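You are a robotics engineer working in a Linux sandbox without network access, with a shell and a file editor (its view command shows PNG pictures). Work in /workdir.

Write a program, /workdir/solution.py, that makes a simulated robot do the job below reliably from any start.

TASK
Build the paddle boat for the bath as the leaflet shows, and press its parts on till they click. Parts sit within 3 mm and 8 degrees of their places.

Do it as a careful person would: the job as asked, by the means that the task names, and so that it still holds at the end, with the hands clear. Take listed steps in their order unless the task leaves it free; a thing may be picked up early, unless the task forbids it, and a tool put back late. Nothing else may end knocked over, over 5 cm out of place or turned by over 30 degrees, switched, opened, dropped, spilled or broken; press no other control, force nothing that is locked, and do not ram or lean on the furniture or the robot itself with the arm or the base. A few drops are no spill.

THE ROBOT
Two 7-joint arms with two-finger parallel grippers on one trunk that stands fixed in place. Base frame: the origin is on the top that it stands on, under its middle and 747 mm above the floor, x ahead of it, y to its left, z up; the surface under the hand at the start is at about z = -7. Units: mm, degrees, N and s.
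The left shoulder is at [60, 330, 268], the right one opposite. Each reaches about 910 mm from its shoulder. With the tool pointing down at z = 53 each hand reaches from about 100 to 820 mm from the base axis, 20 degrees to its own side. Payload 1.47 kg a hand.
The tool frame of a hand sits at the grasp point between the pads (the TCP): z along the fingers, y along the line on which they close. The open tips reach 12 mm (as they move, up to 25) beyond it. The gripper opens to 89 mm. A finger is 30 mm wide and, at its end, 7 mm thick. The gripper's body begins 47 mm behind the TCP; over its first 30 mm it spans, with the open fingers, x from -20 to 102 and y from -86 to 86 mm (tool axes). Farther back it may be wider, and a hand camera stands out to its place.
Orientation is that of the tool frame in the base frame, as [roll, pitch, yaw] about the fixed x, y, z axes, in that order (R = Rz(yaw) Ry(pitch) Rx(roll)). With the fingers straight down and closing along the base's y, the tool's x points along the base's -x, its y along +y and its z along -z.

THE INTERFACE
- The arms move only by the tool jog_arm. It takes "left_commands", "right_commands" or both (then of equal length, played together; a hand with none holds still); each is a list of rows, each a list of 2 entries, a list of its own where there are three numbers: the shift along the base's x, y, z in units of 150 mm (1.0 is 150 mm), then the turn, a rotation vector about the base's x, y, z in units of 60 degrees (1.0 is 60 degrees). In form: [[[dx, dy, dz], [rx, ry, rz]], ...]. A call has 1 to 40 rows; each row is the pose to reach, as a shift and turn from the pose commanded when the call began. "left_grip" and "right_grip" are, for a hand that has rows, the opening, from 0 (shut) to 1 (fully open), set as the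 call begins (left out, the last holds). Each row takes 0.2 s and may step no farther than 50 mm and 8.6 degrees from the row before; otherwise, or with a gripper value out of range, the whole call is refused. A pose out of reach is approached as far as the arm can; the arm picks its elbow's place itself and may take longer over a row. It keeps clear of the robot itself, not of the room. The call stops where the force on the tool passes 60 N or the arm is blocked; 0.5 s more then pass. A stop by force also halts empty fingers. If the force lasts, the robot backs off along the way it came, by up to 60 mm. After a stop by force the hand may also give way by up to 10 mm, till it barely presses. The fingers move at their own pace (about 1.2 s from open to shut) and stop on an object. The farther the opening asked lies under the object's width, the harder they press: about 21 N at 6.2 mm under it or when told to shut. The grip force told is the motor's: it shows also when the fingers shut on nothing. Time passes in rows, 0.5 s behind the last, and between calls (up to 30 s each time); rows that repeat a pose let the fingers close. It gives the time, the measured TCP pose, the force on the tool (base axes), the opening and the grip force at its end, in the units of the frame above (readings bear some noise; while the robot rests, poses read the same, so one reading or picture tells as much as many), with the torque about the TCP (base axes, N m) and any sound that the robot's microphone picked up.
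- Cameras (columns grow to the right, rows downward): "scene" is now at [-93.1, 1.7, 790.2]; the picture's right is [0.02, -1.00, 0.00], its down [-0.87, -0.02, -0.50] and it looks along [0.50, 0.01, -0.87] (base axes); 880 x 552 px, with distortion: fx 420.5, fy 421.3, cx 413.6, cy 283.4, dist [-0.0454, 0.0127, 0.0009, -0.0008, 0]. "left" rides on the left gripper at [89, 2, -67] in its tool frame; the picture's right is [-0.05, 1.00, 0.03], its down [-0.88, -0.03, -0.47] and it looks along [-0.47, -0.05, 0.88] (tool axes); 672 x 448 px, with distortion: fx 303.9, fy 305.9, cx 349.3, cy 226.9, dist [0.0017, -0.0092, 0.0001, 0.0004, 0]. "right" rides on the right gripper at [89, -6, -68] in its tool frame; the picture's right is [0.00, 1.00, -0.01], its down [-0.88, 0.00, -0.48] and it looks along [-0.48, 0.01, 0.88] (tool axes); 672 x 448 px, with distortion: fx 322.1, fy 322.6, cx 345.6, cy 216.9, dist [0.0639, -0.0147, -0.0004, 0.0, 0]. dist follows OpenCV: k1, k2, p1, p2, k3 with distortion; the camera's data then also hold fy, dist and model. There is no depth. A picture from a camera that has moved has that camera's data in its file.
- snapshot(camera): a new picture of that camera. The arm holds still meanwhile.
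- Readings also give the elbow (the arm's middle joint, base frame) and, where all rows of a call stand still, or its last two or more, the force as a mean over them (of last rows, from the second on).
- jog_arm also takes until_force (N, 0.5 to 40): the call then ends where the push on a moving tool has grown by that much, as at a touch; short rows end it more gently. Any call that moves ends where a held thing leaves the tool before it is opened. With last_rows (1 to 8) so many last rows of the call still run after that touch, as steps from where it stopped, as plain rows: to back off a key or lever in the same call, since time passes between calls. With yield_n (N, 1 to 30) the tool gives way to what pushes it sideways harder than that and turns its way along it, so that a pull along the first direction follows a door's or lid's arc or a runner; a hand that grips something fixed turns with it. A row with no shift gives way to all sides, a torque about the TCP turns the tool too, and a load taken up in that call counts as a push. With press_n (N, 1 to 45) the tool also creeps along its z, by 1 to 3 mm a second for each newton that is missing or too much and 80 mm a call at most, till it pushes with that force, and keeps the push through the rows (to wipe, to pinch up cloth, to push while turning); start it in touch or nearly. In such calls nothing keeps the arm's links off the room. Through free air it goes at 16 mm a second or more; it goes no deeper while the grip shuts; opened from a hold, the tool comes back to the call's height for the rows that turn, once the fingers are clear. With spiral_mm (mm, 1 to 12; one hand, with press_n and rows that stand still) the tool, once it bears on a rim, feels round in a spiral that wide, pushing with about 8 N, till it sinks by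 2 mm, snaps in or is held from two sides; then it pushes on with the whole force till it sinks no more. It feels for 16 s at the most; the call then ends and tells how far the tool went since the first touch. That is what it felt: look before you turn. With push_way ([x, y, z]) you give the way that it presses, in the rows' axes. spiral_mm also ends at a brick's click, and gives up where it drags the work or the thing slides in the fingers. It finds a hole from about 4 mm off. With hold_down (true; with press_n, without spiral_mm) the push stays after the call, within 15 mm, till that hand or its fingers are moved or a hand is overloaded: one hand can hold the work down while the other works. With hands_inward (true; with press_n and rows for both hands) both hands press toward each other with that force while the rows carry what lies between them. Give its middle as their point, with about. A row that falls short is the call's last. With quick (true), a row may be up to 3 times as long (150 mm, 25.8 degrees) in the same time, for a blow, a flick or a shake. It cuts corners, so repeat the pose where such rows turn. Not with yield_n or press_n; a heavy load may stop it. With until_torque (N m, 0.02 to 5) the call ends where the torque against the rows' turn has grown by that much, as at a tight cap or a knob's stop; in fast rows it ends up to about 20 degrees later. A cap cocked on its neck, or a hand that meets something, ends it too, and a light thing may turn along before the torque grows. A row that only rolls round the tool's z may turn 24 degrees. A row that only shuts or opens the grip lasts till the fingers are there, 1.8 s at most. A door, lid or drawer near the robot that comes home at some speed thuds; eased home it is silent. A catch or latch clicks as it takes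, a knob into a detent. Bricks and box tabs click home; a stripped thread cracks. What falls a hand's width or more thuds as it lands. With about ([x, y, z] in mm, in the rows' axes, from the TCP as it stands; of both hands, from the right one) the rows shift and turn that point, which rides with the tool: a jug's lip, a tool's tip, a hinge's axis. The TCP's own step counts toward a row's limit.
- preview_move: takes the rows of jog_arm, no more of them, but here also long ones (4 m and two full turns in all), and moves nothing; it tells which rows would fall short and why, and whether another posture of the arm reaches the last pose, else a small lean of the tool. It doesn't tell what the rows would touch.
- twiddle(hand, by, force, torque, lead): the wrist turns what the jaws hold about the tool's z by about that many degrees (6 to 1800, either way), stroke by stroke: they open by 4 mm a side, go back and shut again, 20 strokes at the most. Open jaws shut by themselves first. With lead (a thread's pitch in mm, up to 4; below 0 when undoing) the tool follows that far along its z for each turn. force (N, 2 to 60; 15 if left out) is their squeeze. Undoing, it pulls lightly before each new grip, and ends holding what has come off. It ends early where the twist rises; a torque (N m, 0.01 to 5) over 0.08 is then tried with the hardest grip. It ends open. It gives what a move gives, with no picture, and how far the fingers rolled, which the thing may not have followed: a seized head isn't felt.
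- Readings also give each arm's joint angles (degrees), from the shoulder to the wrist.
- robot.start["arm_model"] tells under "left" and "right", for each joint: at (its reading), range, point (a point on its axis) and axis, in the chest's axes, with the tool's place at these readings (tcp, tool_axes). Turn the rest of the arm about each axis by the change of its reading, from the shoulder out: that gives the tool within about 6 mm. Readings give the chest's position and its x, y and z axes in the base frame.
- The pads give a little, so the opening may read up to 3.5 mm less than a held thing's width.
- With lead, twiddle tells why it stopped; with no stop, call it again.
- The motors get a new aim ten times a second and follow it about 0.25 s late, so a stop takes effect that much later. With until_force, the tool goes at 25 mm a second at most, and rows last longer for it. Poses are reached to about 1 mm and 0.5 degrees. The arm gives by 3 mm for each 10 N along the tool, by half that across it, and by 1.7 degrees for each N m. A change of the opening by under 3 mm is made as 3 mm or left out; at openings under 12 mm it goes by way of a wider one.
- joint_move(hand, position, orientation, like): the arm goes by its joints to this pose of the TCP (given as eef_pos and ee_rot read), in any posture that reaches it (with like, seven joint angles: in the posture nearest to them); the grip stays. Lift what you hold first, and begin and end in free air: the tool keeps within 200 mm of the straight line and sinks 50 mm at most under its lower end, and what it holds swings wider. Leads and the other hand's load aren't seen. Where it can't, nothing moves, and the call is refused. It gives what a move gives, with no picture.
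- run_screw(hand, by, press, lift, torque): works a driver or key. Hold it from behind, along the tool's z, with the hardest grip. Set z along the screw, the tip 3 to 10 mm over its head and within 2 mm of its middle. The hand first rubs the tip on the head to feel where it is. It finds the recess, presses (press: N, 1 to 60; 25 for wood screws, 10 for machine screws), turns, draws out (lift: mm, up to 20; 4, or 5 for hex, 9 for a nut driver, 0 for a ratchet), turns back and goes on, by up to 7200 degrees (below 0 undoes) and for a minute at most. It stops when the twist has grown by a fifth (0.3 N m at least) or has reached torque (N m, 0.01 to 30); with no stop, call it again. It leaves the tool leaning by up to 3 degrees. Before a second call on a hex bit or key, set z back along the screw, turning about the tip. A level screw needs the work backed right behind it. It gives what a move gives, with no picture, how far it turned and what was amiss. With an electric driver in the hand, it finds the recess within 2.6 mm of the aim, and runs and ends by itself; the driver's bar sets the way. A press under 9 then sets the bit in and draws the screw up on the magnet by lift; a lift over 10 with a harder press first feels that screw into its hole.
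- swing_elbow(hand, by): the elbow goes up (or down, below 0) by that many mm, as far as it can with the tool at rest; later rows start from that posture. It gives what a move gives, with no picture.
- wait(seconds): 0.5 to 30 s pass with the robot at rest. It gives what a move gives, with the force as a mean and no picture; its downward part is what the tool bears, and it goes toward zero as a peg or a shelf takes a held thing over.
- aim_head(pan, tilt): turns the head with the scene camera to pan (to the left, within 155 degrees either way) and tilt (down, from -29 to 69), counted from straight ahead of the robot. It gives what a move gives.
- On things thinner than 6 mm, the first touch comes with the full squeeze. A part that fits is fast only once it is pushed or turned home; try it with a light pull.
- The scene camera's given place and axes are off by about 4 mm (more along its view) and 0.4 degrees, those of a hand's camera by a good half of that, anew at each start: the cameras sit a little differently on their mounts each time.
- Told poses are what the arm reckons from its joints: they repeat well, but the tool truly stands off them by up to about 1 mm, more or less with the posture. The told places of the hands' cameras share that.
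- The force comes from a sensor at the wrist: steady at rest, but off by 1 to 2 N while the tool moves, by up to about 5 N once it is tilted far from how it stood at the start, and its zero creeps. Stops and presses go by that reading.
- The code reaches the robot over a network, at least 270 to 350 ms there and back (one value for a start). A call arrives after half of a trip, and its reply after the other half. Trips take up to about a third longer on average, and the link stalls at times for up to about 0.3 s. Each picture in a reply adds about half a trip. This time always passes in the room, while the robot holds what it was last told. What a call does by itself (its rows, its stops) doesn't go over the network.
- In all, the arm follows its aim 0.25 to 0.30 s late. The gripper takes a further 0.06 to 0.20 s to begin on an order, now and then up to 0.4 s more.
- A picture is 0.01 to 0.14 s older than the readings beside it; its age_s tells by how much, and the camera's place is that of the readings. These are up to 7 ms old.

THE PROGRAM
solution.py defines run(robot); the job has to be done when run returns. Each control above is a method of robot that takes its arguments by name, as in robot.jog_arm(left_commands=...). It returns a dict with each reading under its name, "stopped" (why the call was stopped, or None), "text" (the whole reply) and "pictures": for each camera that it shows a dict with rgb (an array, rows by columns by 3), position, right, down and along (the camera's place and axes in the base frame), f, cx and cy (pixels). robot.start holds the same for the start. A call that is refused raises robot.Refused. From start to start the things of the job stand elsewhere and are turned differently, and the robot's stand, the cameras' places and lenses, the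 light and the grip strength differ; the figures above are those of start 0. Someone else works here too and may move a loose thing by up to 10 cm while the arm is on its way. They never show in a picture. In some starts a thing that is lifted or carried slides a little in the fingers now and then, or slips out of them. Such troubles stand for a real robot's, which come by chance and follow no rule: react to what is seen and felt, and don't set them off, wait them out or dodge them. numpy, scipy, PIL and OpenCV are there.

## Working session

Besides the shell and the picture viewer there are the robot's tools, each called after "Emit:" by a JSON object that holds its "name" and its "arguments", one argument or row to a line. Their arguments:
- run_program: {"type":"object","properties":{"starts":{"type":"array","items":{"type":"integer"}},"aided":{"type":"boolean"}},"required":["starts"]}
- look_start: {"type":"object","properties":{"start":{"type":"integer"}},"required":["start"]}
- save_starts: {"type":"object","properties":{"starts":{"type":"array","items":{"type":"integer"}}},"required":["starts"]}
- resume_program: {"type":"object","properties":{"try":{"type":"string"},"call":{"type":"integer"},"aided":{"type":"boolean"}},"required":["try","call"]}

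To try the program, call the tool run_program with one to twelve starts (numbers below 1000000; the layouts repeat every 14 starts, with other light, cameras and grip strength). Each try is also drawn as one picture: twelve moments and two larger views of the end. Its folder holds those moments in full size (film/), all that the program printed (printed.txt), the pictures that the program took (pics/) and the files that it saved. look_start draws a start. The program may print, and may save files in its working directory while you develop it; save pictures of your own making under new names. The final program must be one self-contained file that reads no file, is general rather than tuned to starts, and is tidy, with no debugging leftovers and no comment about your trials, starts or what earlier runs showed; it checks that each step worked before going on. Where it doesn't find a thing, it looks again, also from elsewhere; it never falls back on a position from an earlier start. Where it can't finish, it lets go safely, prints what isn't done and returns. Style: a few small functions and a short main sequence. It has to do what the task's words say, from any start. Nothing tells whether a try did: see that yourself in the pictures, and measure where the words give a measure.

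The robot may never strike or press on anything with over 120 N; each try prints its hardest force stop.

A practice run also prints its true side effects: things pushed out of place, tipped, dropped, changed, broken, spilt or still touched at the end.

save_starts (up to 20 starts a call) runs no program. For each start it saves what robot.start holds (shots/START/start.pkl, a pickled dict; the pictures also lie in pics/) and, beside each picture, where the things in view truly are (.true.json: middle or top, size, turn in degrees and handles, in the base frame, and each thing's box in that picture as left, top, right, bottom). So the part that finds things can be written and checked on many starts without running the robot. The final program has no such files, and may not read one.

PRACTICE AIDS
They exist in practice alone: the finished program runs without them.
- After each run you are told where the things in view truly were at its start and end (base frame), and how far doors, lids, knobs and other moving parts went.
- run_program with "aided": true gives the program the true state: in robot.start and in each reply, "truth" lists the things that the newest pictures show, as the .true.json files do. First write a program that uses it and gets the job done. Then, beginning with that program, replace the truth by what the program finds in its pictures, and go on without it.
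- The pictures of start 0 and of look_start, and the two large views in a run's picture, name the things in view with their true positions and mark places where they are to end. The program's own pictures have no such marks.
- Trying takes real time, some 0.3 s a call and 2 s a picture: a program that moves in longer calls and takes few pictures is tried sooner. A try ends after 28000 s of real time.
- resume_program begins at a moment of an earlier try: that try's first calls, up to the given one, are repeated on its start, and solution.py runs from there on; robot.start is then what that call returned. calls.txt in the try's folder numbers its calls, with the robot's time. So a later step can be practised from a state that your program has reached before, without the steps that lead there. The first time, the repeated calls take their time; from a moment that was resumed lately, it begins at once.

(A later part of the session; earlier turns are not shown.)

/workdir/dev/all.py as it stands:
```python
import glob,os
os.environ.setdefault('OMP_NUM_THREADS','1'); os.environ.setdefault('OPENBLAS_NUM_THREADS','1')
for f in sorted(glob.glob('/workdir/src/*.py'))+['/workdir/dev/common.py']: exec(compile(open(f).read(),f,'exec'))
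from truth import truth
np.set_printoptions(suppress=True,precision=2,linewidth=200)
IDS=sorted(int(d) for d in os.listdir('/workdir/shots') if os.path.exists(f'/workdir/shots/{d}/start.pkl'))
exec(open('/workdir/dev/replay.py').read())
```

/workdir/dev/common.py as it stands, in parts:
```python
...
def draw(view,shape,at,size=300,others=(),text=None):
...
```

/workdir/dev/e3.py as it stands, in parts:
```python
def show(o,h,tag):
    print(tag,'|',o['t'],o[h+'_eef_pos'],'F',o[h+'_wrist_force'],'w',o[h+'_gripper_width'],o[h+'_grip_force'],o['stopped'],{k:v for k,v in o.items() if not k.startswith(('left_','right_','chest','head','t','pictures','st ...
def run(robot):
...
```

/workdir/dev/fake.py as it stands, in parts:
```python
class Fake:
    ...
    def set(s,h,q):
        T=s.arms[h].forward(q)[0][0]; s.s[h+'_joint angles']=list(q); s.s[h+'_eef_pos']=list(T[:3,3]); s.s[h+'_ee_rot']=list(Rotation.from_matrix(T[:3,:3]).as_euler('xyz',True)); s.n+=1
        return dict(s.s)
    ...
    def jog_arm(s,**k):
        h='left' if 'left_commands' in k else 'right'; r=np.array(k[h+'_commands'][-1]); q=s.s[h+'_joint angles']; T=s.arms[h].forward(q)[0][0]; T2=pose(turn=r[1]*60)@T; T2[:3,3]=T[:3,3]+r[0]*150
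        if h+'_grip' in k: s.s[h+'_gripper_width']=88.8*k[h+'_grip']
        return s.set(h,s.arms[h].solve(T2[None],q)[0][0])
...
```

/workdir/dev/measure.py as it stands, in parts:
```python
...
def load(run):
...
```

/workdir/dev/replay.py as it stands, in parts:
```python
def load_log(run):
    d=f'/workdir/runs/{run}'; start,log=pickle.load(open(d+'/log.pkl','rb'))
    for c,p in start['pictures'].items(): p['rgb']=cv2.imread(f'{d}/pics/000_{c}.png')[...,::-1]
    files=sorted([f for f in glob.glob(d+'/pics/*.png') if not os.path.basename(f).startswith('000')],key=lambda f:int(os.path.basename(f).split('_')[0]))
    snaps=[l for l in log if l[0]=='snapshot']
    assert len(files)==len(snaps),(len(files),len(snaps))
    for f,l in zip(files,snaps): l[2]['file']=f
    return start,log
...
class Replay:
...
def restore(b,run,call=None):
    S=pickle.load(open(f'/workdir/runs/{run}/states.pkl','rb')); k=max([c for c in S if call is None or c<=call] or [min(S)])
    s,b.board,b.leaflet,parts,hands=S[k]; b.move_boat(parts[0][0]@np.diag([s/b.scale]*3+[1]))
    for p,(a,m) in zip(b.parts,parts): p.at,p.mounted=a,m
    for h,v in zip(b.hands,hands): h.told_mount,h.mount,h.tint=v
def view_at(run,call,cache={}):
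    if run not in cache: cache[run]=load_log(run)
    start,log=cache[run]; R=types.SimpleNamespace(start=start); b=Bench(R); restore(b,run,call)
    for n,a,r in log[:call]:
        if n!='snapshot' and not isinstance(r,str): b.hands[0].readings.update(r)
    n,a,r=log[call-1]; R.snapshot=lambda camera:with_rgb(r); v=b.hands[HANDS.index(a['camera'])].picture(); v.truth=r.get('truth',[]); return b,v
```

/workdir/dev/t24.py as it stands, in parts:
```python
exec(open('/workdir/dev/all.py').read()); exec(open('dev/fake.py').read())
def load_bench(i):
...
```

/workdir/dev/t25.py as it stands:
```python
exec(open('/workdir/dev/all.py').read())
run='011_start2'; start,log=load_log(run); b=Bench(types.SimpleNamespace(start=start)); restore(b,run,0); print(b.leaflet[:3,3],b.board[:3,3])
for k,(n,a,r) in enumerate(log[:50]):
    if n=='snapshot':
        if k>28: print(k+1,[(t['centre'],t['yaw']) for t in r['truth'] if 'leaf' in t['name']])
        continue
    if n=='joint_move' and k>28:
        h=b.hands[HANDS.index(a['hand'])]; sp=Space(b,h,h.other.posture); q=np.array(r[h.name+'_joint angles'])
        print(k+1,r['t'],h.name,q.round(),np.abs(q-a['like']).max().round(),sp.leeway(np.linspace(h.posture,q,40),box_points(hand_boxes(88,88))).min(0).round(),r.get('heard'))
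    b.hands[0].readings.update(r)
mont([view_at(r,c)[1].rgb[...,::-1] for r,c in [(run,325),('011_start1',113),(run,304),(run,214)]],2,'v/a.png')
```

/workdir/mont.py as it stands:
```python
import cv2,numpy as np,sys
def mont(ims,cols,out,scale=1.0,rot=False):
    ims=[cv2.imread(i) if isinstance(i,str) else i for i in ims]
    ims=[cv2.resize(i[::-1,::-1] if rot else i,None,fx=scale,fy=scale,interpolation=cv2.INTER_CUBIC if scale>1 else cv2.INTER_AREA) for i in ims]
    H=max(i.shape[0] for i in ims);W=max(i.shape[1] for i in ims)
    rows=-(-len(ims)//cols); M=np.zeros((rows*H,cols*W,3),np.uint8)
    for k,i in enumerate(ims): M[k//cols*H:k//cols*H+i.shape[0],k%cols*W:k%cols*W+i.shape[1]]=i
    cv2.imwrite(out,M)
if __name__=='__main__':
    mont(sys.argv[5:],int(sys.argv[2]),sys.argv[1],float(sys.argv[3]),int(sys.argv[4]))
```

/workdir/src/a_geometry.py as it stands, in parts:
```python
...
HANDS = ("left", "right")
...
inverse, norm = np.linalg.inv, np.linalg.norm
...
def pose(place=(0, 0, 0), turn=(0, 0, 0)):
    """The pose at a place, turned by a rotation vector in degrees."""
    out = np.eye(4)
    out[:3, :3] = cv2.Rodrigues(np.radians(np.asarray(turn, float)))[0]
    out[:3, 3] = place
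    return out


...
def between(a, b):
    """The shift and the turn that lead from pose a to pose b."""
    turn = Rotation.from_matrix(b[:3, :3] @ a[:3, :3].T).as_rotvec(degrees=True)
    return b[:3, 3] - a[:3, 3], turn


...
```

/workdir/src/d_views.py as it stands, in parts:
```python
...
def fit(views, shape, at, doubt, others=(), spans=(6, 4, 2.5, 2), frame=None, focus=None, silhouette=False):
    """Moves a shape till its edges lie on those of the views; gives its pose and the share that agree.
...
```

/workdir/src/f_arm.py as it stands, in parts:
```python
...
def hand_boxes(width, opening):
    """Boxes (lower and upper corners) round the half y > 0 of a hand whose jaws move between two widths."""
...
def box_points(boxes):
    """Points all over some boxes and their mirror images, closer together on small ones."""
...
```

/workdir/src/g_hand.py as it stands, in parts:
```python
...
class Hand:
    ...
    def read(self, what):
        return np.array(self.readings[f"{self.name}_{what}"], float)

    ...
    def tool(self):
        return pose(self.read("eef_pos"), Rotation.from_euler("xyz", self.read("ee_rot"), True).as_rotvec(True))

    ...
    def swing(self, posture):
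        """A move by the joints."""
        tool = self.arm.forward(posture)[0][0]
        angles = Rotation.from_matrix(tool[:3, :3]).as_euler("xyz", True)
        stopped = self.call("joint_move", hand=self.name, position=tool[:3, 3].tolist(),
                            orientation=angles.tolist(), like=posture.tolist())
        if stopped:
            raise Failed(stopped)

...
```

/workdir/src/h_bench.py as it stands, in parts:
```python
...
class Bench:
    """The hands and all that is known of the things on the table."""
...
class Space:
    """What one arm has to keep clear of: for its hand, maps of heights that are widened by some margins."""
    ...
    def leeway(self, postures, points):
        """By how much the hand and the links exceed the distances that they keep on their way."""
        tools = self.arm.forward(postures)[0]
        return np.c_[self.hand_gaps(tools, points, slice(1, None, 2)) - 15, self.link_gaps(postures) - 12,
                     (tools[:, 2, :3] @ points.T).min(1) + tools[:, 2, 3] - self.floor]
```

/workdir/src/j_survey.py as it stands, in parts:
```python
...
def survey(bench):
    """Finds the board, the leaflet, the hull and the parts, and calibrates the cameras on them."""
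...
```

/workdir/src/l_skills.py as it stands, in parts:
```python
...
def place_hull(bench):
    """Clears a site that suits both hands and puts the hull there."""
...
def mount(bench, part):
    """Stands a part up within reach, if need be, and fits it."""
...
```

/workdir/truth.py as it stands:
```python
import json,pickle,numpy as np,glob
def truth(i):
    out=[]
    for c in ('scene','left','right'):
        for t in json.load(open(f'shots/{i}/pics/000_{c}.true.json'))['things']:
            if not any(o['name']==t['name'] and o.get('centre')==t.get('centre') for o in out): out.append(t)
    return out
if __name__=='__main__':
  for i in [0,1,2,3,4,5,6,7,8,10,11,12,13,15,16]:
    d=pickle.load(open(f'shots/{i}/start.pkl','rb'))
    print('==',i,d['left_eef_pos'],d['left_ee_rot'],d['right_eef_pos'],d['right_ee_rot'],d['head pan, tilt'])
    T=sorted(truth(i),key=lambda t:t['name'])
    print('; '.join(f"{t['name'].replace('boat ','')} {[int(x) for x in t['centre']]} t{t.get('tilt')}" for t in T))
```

```bash
cd /workdir && python3 -c "
import cv2,numpy as np
a=[cv2.imread('runs/011_start2/film/'+f) for f in ('03_78s.png','04_106s.png')]
print(a[0].shape)
cv2.imwrite('v/a.png',np.hstack(a))
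"; python3 dev/t25.py 2>&1 | tail -24;  python3 -c "
import cv2,numpy as np
a=[cv2.imread('/workdir/runs/011_start2/film/'+f) for f in ('03_78s.png','04_106s.png')]
cv2.imwrite('/workdir/v/a.png',np.hstack(a))
"
```

```text
(400, 640, 3)
[522.47 211.45   4.85] [528.99  14.3    5.17]
30 56.8 left [ 38.  11.   2. 113.  33.  46. -81.] 2.0 [134. 134. 125. 132. 137.] None
31 []
32 60.4 left [36. 26.  1. 96.  3. 30. -5.] 1.0 [124. 123. 122. 130. 133.] None
33 []
34 66.1 left [  33.  -16.   -0.  136.   15.   84. -152.] 1.0 [122. 122. 120. 134. 129.] None
35 []
36 68.5 left [  28.   -9.    0.  130.    7.   65. -135.] 0.0 [164. 161. 135. 168. 134.] None
37 []
38 73.2 left [ 19.   4.  -2. 128.   4.  21.  -6.] 2.0 [112.  99.  86. 105. 123.] None
39 []
40 76.3 left [ 12.  40.  -1.  74.   7.  38. -13.] 1.0 [112.  99.  86. 105. 137.] None
41 []
42 78.5 left [ 12.  38.  -1.  70.   6.  44. -12.] 0.0 [167. 156. 144. 107. 138.] None
43 80.3 left [-12.   4.  -2. 100.   4.  52.  -6.] 2.0 [  8.   4.  -2. 109. 177.] None
44 82.2 left [-39. -30.  -1. 130.  -0.  60.   0.] 1.0 [109.  97.  96. 111. 283.] None
45 86.8 right [  19.  -30.    1.  151.   25.   75. -130.] 1.0 [160. 160. 159. 111. 130.] None
46 []
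47 89.7 right [ 15. -19.  -0. 147.  36.  46. -89.] 0.0 [145. 145. 145. 176. 128.] None
48 []
49 92.7 right [ 12.   6.   6. 125.  23.  25. -40.] 6.0 [131. 128. 126. 164. 129.] None
50 []
```

View /workdir/v/a.png

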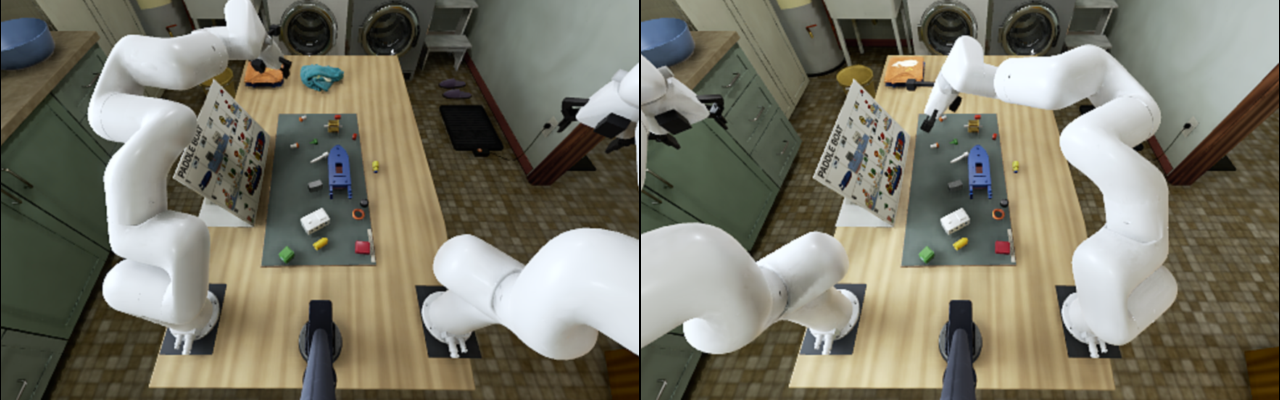

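```bash
cd /workdir && python3 -c "
import cv2,numpy as np,pickle,glob
a=[cv2.imread(f) for f in sorted(glob.glob('runs/011_start2/film/*.png'))]
a=[x[30:300,140:440] for x in a]
cv2.imwrite('v/a.png',np.vstack([np.hstack(a[i:i+4]) for i in (0,4,8)]))
s,log=pickle.load(open('runs/011_start2/log.pkl','rb'))
print([t for t in s['truth'] if 'leaf' in t['name']])
last=None
for k,(n,a,r) in enumerate(log):
    if isinstance(r,dict):
        for t in r.get('truth',[]):
            if 'leaf' in t['name'] or 'sheet' in t['name']:
                if t.get('centre')!=last: print(k+1,t); last=t.get('centre')
print({t['name'] for n,a,r in log if isinstance(r,dict) for t in r.get('truth',[])})
"; cat runs/011_start2/printed.txt | cut -c1-300 | head
```

```text
[]
{'ballast block', 'boat mast', 'deck vent', 'smokestack', 'wheelhouse roof', 'paddle wheel', 'duck captain', 'smokestack crown', 'life ring', 'boat flag', 'axle clip', 'wheelhouse', 'boat cabin', 'boat hull'}
missing []
failed the vent has slid in the fingers
```

View /workdir/v/a.png

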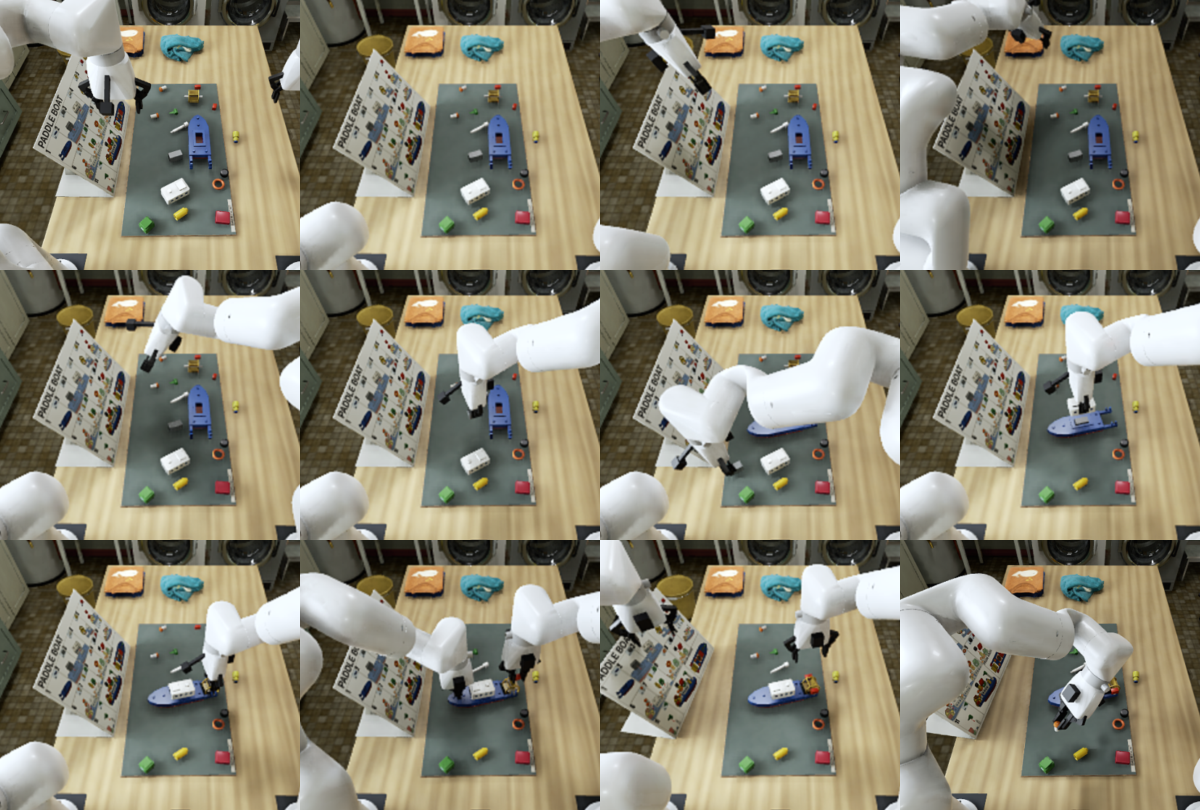

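```bash
cd /workdir && cat > dev/t25.py <<'E'
exec(open('/workdir/dev/all.py').read())
run=sys.argv[1]; t0,t1=map(float,sys.argv[2:4]); start,log=load_log(run); b=Bench(types.SimpleNamespace(start=start)); restore(b,run,0); print(b.leaflet[:3,3],b.board[:3,3], norm(b.leaflet[:3,0]))
for k,(n,a,r) in enumerate(log):
    if n=='snapshot' or isinstance(r,str): continue
    if t0<r['t']<t1:
        h=b.hands[HANDS.index(a['hand'] if 'hand' in a else 'left' if 'left_commands' in a else 'right')]; q=np.array(r[h.name+'_joint angles'])
        if n=='joint_move':
            sp=Space(b,h,h.other.posture,b.parts)
            print(k+1,r['t'],h.name,q.round(),np.round(r[h.name+'_eef_pos']),np.abs(q-a['like']).max().round(),sp.leeway(np.linspace(h.posture,q,40),box_points(hand_boxes(h.width,h.width))).min(0).round(),r.get('heard'), r[h.name+'_wrist_force'])
    b.hands[0].readings.update(r)
E
python3 dev/t25.py 011_start2 425 560; python3 -c "
import cv2,numpy as np,glob
a=[cv2.imread(f) for f in sorted(glob.glob('/workdir/runs/011_start2/film/*.png'))[9:11]]
cv2.imwrite('/workdir/v/a.png',np.hstack([cv2.resize(x[:330,:450],None,fx=1.6,fy=1.6) for x in a]))
"
```

```text
[522.47 211.45   4.85] [528.99  14.3    5.17] 0.9724378726072912
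201 427.1 left [ -3. -14.  -0. 111.  -0.  73.  24.] [509. 357. 368.] 0.0 [ 72.  72.  67. 111. 292.] None [0.6, -0.1, 0.1]
202 429.7 left [ 34.   5.  -1. 126.  -0.  49.  48.] [451.  79. 141.] 1.0 [25. 25. 18. 55. 78.] None [0.0, 0.2, -0.2]
231 478.0 left [ -3. -12.  -0. 128.  -0.  54.  24.] [508. 359. 256.] 0.0 [-67. -67. -69.  56.  75.] None [0.7, 0.1, 0.2]
232 480.0 left [-39. -30.  -1. 130.  -0.  60.   0.] [370. 591. 359.] 1.0 [-23. -24. -44.  76. 189.] None [0.9, 0.1, 0.5]
233 481.9 right [ 18.  28.   0. 113.   4.  12.  -7.] [ 674. -136.  107.] 1.0 [ 68.  68.  68. 149.  39.] None [-0.7, -0.8, 0.6]
235 486.8 right [ 15.  42.  -2.  78.  11.  54. 128.] [ 710. -151.  113.] 2.0 [ 61.  60.  57. 179.  25.] None [-0.9, -0.7, 0.5]
237 489.5 right [ 18.  52.  -3.  58.   2.  71. 120.] [ 715. -136.  113.] 3.0 [ 78.  78.  78. 201.  49.] None [-0.7, -0.6, 0.5]
243 502.5 right [ 26.  17.   1. 109.  -0.  54.  12.] [537. -90. 149.] 1.0 [ 68.  68.  68. 157.  38.] None [-1.0, -0.7, 0.3]
245 506.1 left [ -4. -14.  -0. 111.  -0.  73.  24.] [508. 359. 367.] 1.0 [ 72.  72.  67. 112. 291.] None [0.9, 0.2, 0.5]
246 508.7 left [ 25.   5.   8. 126.  -1.  49.  49.] [450.  78. 141.] 8.0 [25. 24. 18. 56. 79.] None [0.1, 0.2, 0.1]
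269 547.5 left [ -7. -12.   3. 128.  -0.  54.  24.] [508. 361. 257.] 1.0 [-70. -70. -70.  55.  75.] None [0.8, 0.3, 0.1]
270 549.3 left [-39. -30.  -1. 130.  -0.  60.   0.] [370. 591. 359.] 1.0 [-25. -26. -29.  76. 189.] None [1.1, 0.1, 0.8]
271 552.1 right [36. 36.  1. 98.  4. 18. -8.] [624.  82. 108.] 1.0 [ 69.  69.  69. 145.  40.] None [-0.5, -1.1, 0.4]
273 556.9 right [  38.   52.    1.   60.   -8.   60. -138.] [638.  99. 116.] 1.0 [ 57.  57.  57. 145.  27.] None [-0.4, -0.9, 0.6]
```

View /workdir/v/a.png

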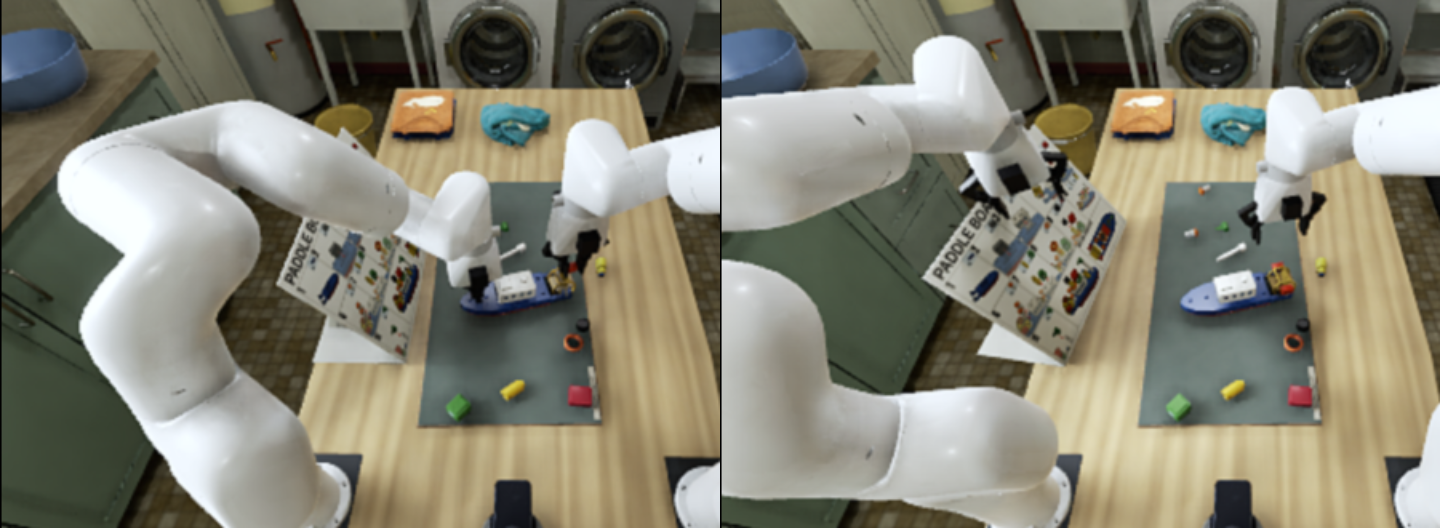

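```bash
cd /workdir && cat dev/all.py; cat > dev/t26.py <<'E'
exec(open('/workdir/dev/all.py').read())
import cProfile,pstats
R=Replay('011_start2')
def go():
    try:
        b=Bench(R); survey(b); print('survey',time.process_time()); place_hull(b); print('hull',time.process_time())
        for p in b.parts[1:]: mount(b,p); print(p.name,time.process_time())
    except (End,Failed): pass
cProfile.run('go()','/tmp/prof')
pstats.Stats('/tmp/prof').sort_stats('cumtime').print_stats(45)
E
python3 dev/t26.py 2>&1 | cut -c1-130 | grep -v '^$'; python3 -c "
import pickle,numpy as np,glob
for f in sorted(glob.glob('v/bench_*.pkl')):
    s,b,l,a=pickle.load(open(f,'rb')); print(f,a[-1][:3,3].round(),np.degrees(np.arcsin(a[-1][2,:3])).round())
"; python3 -c "
import json
for s in (0,1,2,3):
  for t in (lambda j: j if isinstance(j,list) else j.get('things',j))(json.load(open(f'/workdir/shots/{s}/pics/000_scene.true.json'))):
    if 'flag' in t['name']: print(t)
"
```

```text
import glob,os
os.environ.setdefault('OMP_NUM_THREADS','1'); os.environ.setdefault('OPENBLAS_NUM_THREADS','1')
for f in sorted(glob.glob('/workdir/src/*.py'))+['/workdir/dev/common.py']: exec(compile(open(f).read(),f,'exec'))
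from truth import truth
np.set_printoptions(suppress=True,precision=2,linewidth=200)
IDS=sorted(int(d) for d in os.listdir('/workdir/shots') if os.path.exists(f'/workdir/shots/{d}/start.pkl'))
exec(open('/workdir/dev/replay.py').read())
survey 67.434738015
hull 80.47638197
ballast 84.548917977
cabin 88.077803608
wheel 91.949246747
clip 99.720798872
clip 103.364922864
vent 112.872823825
Mon Jan  4 18:30:46 2027    /tmp/prof
         56752390 function calls (56711130 primitive calls) in 116.527 seconds
   Ordered by: cumulative time
   List reduced from 712 to 45 due to restriction <45>
   ncalls  tottime  percall  cumtime  percall filename:lineno(function)
        1    0.000    0.000  116.528  116.528 {built-in method builtins.exec}
        1    0.000    0.000  116.528  116.528 <string>:1(<module>)
        1    0.001    0.001  116.528  116.528 /workdir/dev/t26.py:4(go)
        1    0.000    0.000   67.382   67.382 /workdir/src/j_survey.py:159(survey)
        7    0.001    0.000   35.709    5.101 /workdir/src/l_skills.py:183(mount)
        2    0.001    0.000   34.776   17.388 /workdir/src/j_survey.py:112(find_parts)
    18376    8.760    0.000   31.567    0.002 /workdir/src/d_views.py:48(hidden)
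      171    0.000    0.000   29.576    0.173 {built-in method builtins.next}
       30    0.000    0.000   28.949    0.965 /workdir/src/j_survey.py:119(<genexpr>)
       43    0.000    0.000   28.949    0.673 /workdir/src/j_survey.py:118(<genexpr>)
       28    0.003    0.000   28.949    1.034 /workdir/src/j_survey.py:99(match_near)
      419    0.426    0.001   27.369    0.065 /workdir/src/d_views.py:105(fit)
       40    0.001    0.000   26.773    0.669 /workdir/src/i_moving.py:83(look_at)
    10289    1.432    0.000   26.229    0.003 /workdir/src/d_views.py:66(outline)
      185    0.018    0.000   22.577    0.122 /workdir/src/h_bench.py:98(__init__)
      181    0.010    0.000   21.922    0.121 /workdir/src/e_finding.py:124(refine)
       12    0.000    0.000   19.770    1.647 /workdir/src/i_moving.py:94(look_round)
64184/23175    0.011    0.000   17.952    0.001 {built-in method builtins.min}
       14    0.000    0.000   17.948    1.282 /workdir/src/k_grasps.py:74(best_plan)
       52    0.001    0.000   17.948    0.345 /workdir/src/k_grasps.py:75(<genexpr>)
       38    0.029    0.001   17.946    0.472 /workdir/src/k_grasps.py:57(plan_with)
       10    0.001    0.000   17.813    1.781 /workdir/src/l_skills.py:14(locate)
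     1894   17.666    0.009   17.666    0.009 {dilate}
       59    0.146    0.002   15.250    0.258 /workdir/src/e_finding.py:99(guesses)
       66    0.159    0.002   14.966    0.227 /workdir/src/i_moving.py:65(viewpoint)
  1266517   14.895    0.000   14.895    0.000 {method 'reduce' of 'numpy.ufunc' objects}
        1    0.000    0.000   13.238   13.238 /workdir/src/l_skills.py:171(place_hull)
       79    0.018    0.000   12.705    0.161 /workdir/src/i_moving.py:52(travel)
       79    0.022    0.000   12.605    0.160 /workdir/src/i_moving.py:24(route)
      118    0.042    0.000   11.422    0.097 /workdir/src/k_grasps.py:39(visits)
      614    0.980    0.002   10.431    0.017 /workdir/src/f_arm.py:43(solve)
       98    0.027    0.000    9.835    0.100 /workdir/src/g_hand.py:76(develop)
       98    2.285    0.023    9.748    0.099 /workdir/src/e_finding.py:25(classify)
       78    0.014    0.000    9.682    0.124 /workdir/src/g_hand.py:66(picture)
   105/99    0.005    0.000    9.156    0.092 /workdir/src/i_moving.py:10(cheapest)
     5886    1.327    0.000    8.945    0.002 /workdir/src/e_finding.py:85(edge_share)
        6    0.006    0.001    8.152    1.359 /workdir/src/k_grasps.py:93(plan_staging)
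        7    0.000    0.000    8.107    1.158 /workdir/src/k_grasps.py:85(plan_fitting)
    10288    4.117    0.000    7.809    0.001 /workdir/src/f_arm.py:18(forward)
        2    0.002    0.001    7.687    3.843 /workdir/src/j_survey.py:129(tune_camera)
      205    0.004    0.000    7.628    0.037 /workdir/src/j_survey.py:122(sighting)
     6328    1.185    0.000    7.555    0.001 /workdir/src/e_finding.py:74(colour_share)
v/bench_0.pkl [622. 120.   8.] [-1. 89. -1.]
v/bench_1.pkl [425. -47.  13.] [ 1. 88. -2.]
v/bench_10.pkl [424. 194.  13.] [-3. 87. -2.]
v/bench_11.pkl [368. 338.  14.] [-2. 88.  0.]
v/bench_12.pkl [443. 211.  12.] [-2. 88.  0.]
v/bench_13.pkl [401. 348.   7.] [-1. 88. -1.]
v/bench_3.pkl [427. 190.   8.] [-1. 88.  2.]
v/bench_4.pkl [389. 276.   7.] [ 1. 89. -1.]
v/bench_5.pkl [203. 352.  11.] [ 1. 85.  5.]
v/bench_6.pkl [ 734. -219.   11.] [-2. 87.  1.]
v/bench_7.pkl [414. 265.  11.] [-2. 88. -1.]
{'name': 'boat flag', 'centre': [614.0, 135.0, 8.0], 'size': [40.0, 17.0, 25.0], 'yaw': -110.0, 'tilt': 90, 'foot_top_z': [0.0, 17.0], 'box': [363, 185, 380, 196]}
{'name': 'boat flag', 'centre': [440.0, -55.0, 14.0], 'size': [40.0, 17.0, 26.0], 'yaw': 104.0, 'tilt': 90, 'foot_top_z': [6.0, 23.0], 'box': [647, 383, 672, 399]}
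{'name': 'boat flag', 'centre': [685.0, 36.0, 12.0], 'size': [36.0, 15.0, 22.0], 'yaw': -76.0, 'tilt': 90, 'foot_top_z': [5.0, 20.0], 'box': [425, 191, 438, 200]}
{'name': 'boat flag', 'centre': [434.0, 204.0, 9.0], 'size': [37.0, 15.0, 23.0], 'yaw': -165.0, 'tilt': 90, 'foot_top_z': [1.0, 16.0], 'box': [470, 263, 481, 276]}
```

```bash
cd /workdir && cat > dev/t26.py <<'E'
exec(open('/workdir/dev/all.py').read())
HELD=[]
def follow_held(hand,view):
    HELD.append((R.k,hand.held.name,hand.grasp.copy()))
for run in sys.argv[1:]:
    R=Replay(run)
    try:
        b=Bench(R); survey(b); place_hull(b)
        for p in b.parts[1:]: mount(b,p)
    except (End,Failed) as e: print(e)
    pickle.dump(HELD,open(f'v/held_{run}.pkl','wb')); print([h[:2] for h in HELD])
E
sed -i 's/^def follow_held(hand,view):/_fh=follow_held\ndef follow_held(hand,view):/; s/HELD.append((R.k,hand.held.name,hand.grasp.copy()))/HELD.append((R.k,hand.held.name,hand.grasp.copy() if not HELD or hand.grasp is not hand.last else HELD[-1][2])); _fh(hand,view); hand.last=hand.grasp/; s/^HELD=\[\]/HELD=[]; Hand.last=None/' dev/t26.py
(python3 dev/t26.py 011_start2 &  python3 dev/t26.py 011_start1; wait); cat dev/common.py | head -40
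```

```text
the vent has slid in the fingers
[(78, 'clip'), (97, 'clip'), (113, 'vent')]
the vent has slid in the fingers
[(76, 'ballast'), (88, 'hull'), (110, 'ballast'), (112, 'ballast'), (129, 'cabin'), (131, 'cabin'), (163, 'wheel'), (165, 'wheel'), (184, 'clip'), (200, 'clip'), (214, 'clip'), (244, 'clip'), (257, 'clip'), (283, 'vent'), (302, 'vent'), (304, 'vent'), (325, 'vent')]
import sys,glob,pickle,types,time
sys.path.insert(0,'/workdir')
from mont import mont
NAMES={'boat hull':'hull','ballast block':'ballast','paddle wheel':'wheel','life ring':'ring','boat cabin':'cabin','axle clip':'clip','deck vent':'vent','wheelhouse':'wheelhouse','smokestack':'stack','wheelhouse roof':'roof','smokestack crown':'crown','duck captain':'duck','boat mast':'mast','boat flag':'flag'}
def draw(view,shape,at,size=300,others=(),text=None):
    pts,n,w=outline(view,shape,at,others); px=view.project(apply(at,pts))[0]
    if len(px)<3: return np.zeros((size,size,3),np.uint8)
    c=(px.min(0)+px.max(0))/2; r=(px.max(0)-px.min(0)).max()*0.6+4; k=size/2/r
    M=np.array([[k,0,size/2-k*c[0]],[0,k,size/2-k*c[1]]])
    im=cv2.warpAffine(view.rgb[...,::-1].copy(),M,(size,size),flags=cv2.INTER_CUBIC)
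    for p in px*k+M[:,2]: cv2.circle(im,(int(round(p[0])),int(round(p[1]))),1 if size>250 else 0,(255,0,255),-1)
    if text: cv2.putText(im,text,(2,12),0,0.4,(0,0,0),3); cv2.putText(im,text,(2,12),0,0.4,(255,255,255),1)
    return im
def truth_error(part,T):
    ts=[t for t in T if NAMES.get(t['name'])==part.name]
    if not ts or part.at is None: return None,None
    mid=part.shape.middle.copy()
    if part.name=='duck': mid[0]=0
    c=apply(part.at,mid); t=min(ts,key=lambda t:norm(c-t['centre']))
    return c-t['centre'],t
def survey_offline(run):
    b,V=load_views(run); n=8 if run<'011' else 10
    learn_cameras(b,V[:n]); find_board(b,V[:n]); find_leaflet(b,V[:n])
    for v in V[n:]: v.hand.develop(v)
    measure_hull(b,V[n+8:n+11])
    return b,V[:n+11]
```

```bash
cd /workdir && cat > dev/t27.py <<'E'
exec(open('/workdir/dev/all.py').read())
ims=[]
for run in ('011_start2','011_start1'):
  for call,name,grasp in pickle.load(open(f'v/held_{run}.pkl','rb')):
    b,v=view_at(run,call); shape=next(p.shape for p in b.parts if p.name==name); at=v.tool@inverse(grasp); s=''
    for doubt,spans in (((1.5,0.5,0,0,0,0,0),(6,4,2,2)),((1.5,0.5,0,1,4,1,0),(12,8,5,3,2,2)),((2,0.5,2,1,5,1,0),(16,12,8,5,3,2,2))):
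        a,sh=fit([v],shape,at,doubt,frame=v.tool@pose((0,0,15)),spans=spans)
        d,t=between(inverse(v.tool)@at,inverse(v.tool)@a); s+=f' | {sh:.2f} {d.round(1)} {t.round()}'
    print(call,name,s); ims.append(draw(v,shape,at,260,text=f'{call} {name}'))
mont(ims,5,'v/a.png')
E
python3 dev/t27.py
```

```text
76 ballast  | 0.56 [0.8 0.1 0. ] [0. 0. 0.] | 0.67 [ 1.2  0.1 -0. ] [-0.  2.  0.] | 0.74 [-0.2  0.3  1.1] [-0. -1.  0.]
88 hull  | 0.57 [-0.5 -0.2  0. ] [ 0. -0. -0.] | 0.65 [-0.2 -0.2  0.3] [ 1.  0. -0.] | 0.54 [-0.9  0.3  0.9] [-1. -0. -0.]
110 ballast  | 0.86 [ 0.8 -0.1  0. ] [-0.  0.  0.] | 0.88 [ 1.3 -0.1 -0. ] [0. 3. 0.] | 0.88 [ 1.6 -0.1 -0.2] [ 0.  3. -0.]
112 ballast  | 0.85 [ 0.8 -0.1  0. ] [-0. -0. -0.] | 0.88 [ 1.  -0.1 -0. ] [0. 0. 0.] | 0.89 [ 0.7 -0.1  0.3] [0. 0. 0.]
129 cabin  | 0.56 [0.5 0.  0. ] [-0. -0. -0.] | 0.58 [ 0.6 -0.2 -0. ] [0. 0. 0.] | 0.59 [ 0.4 -0.1  0.2] [0. 0. 0.]
131 cabin  | 0.62 [0.5 0.  0. ] [-0.  0. -0.] | 0.64 [ 0.6 -0.1 -0. ] [0. 0. 0.] | 0.66 [ 0.4 -0.1  0.3] [0. 0. 0.]
163 wheel  | 0.61 [ 0.8 -0.  -0. ] [ 0. -0. -0.] | 0.61 [ 0.  -0.2 -0.1] [ 0. -1.  0.] | 0.69 [-0.1  0.1  0.9] [-0. -0.  0.]
165 wheel  | 0.60 [0.8 0.1 0. ] [ 0. -0.  0.] | 0.60 [ 0.2  0.  -0. ] [-0. -1.  0.] | 0.64 [-0.   0.1  0.9] [-0. -0.  0.]
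184 clip  | 0.54 [1. 0. 0.] [-0.  0. -0.] | 0.78 [ 2.8  0.2 -1.4] [-0.  6.  0.] | 0.84 [1.5 0.  0.3] [ 0.  5. -0.]
200 clip  | 0.68 [ 0.4  0.  -0. ] [0. 0. 0.] | 0.80 [-0.3 -0.1  0.4] [ 0. -2. -1.] | 0.81 [-0.7 -0.1  1. ] [ 0. -2. -1.]
214 clip  | 0.67 [-0.1  0.1  0. ] [-0. -0. -0.] | 0.77 [-0.8 -0.   0.6] [-0. -4.  0.] | 0.80 [-1.5 -0.1  1.6] [-0. -3. -0.]
244 clip  | 0.72 [ 0.7 -0.  -0. ] [-0. -0.  0.] | 0.73 [ 0.7 -0.   0.3] [ 0.  2. -0.] | 0.79 [-0.1 -0.1  1. ] [ 0.  1. -0.]
257 clip  | 0.70 [ 0.7  0.  -0. ] [0. 0. 0.] | 0.74 [0.6 0.  0.2] [ 0.  1. -0.] | 0.75 [ 0.3 -0.   0.5] [ 0.  1. -0.]
283 vent  | 0.71 [ 0.9 -0.   0. ] [ 0. -0.  0.] | 0.71 [ 1.  -0.  -0.1] [0. 0. 0.] | 0.72 [ 0.8 -0.1  0.2] [0. 0. 0.]
302 vent  | 0.63 [-0.4  0.3  0. ] [0. 0. 0.] | 0.69 [-0.1  0.3 -0. ] [-0.  4. -0.] | 0.84 [-1.   0.3  1.3] [0. 4. 0.]
304 vent  | 0.64 [-0.2  0.3  0. ] [0. 0. 0.] | 0.67 [ 0.3  0.3 -0. ] [0. 4. 0.] | 0.78 [-0.4  0.3  0.9] [0. 5. 0.]
325 vent  | 0.57 [ 1.1  0.3 -0. ] [0. 0. 0.] | 0.64 [0.7 0.6 0.2] [-1. -2.  0.] | 0.65 [0.3 0.5 0.7] [-1. -2.  0.]
78 clip  | 0.85 [-0.2  0.   0. ] [ 0. -0. -0.] | 0.90 [-0.1  0.   0. ] [-0.  1.  0.] | 0.91 [ 0.3  0.  -0.3] [-0.  2.  0.]
97 clip  | 0.80 [-0.3  0.   0. ] [ 0.  0. -0.] | 0.88 [-0.2 -0.   0.1] [ 0.  2. -0.] | 0.89 [ 0.1 -0.  -0.2] [ 0.  2. -0.]
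113 vent  | 0.80 [ 0.6 -0.4  0. ] [0. 0. 0.] | 0.83 [ 1.  -0.3 -0.3] [0. 2. 0.] | 0.83 [ 1.2 -0.4 -0.4] [0. 2. 0.]
```

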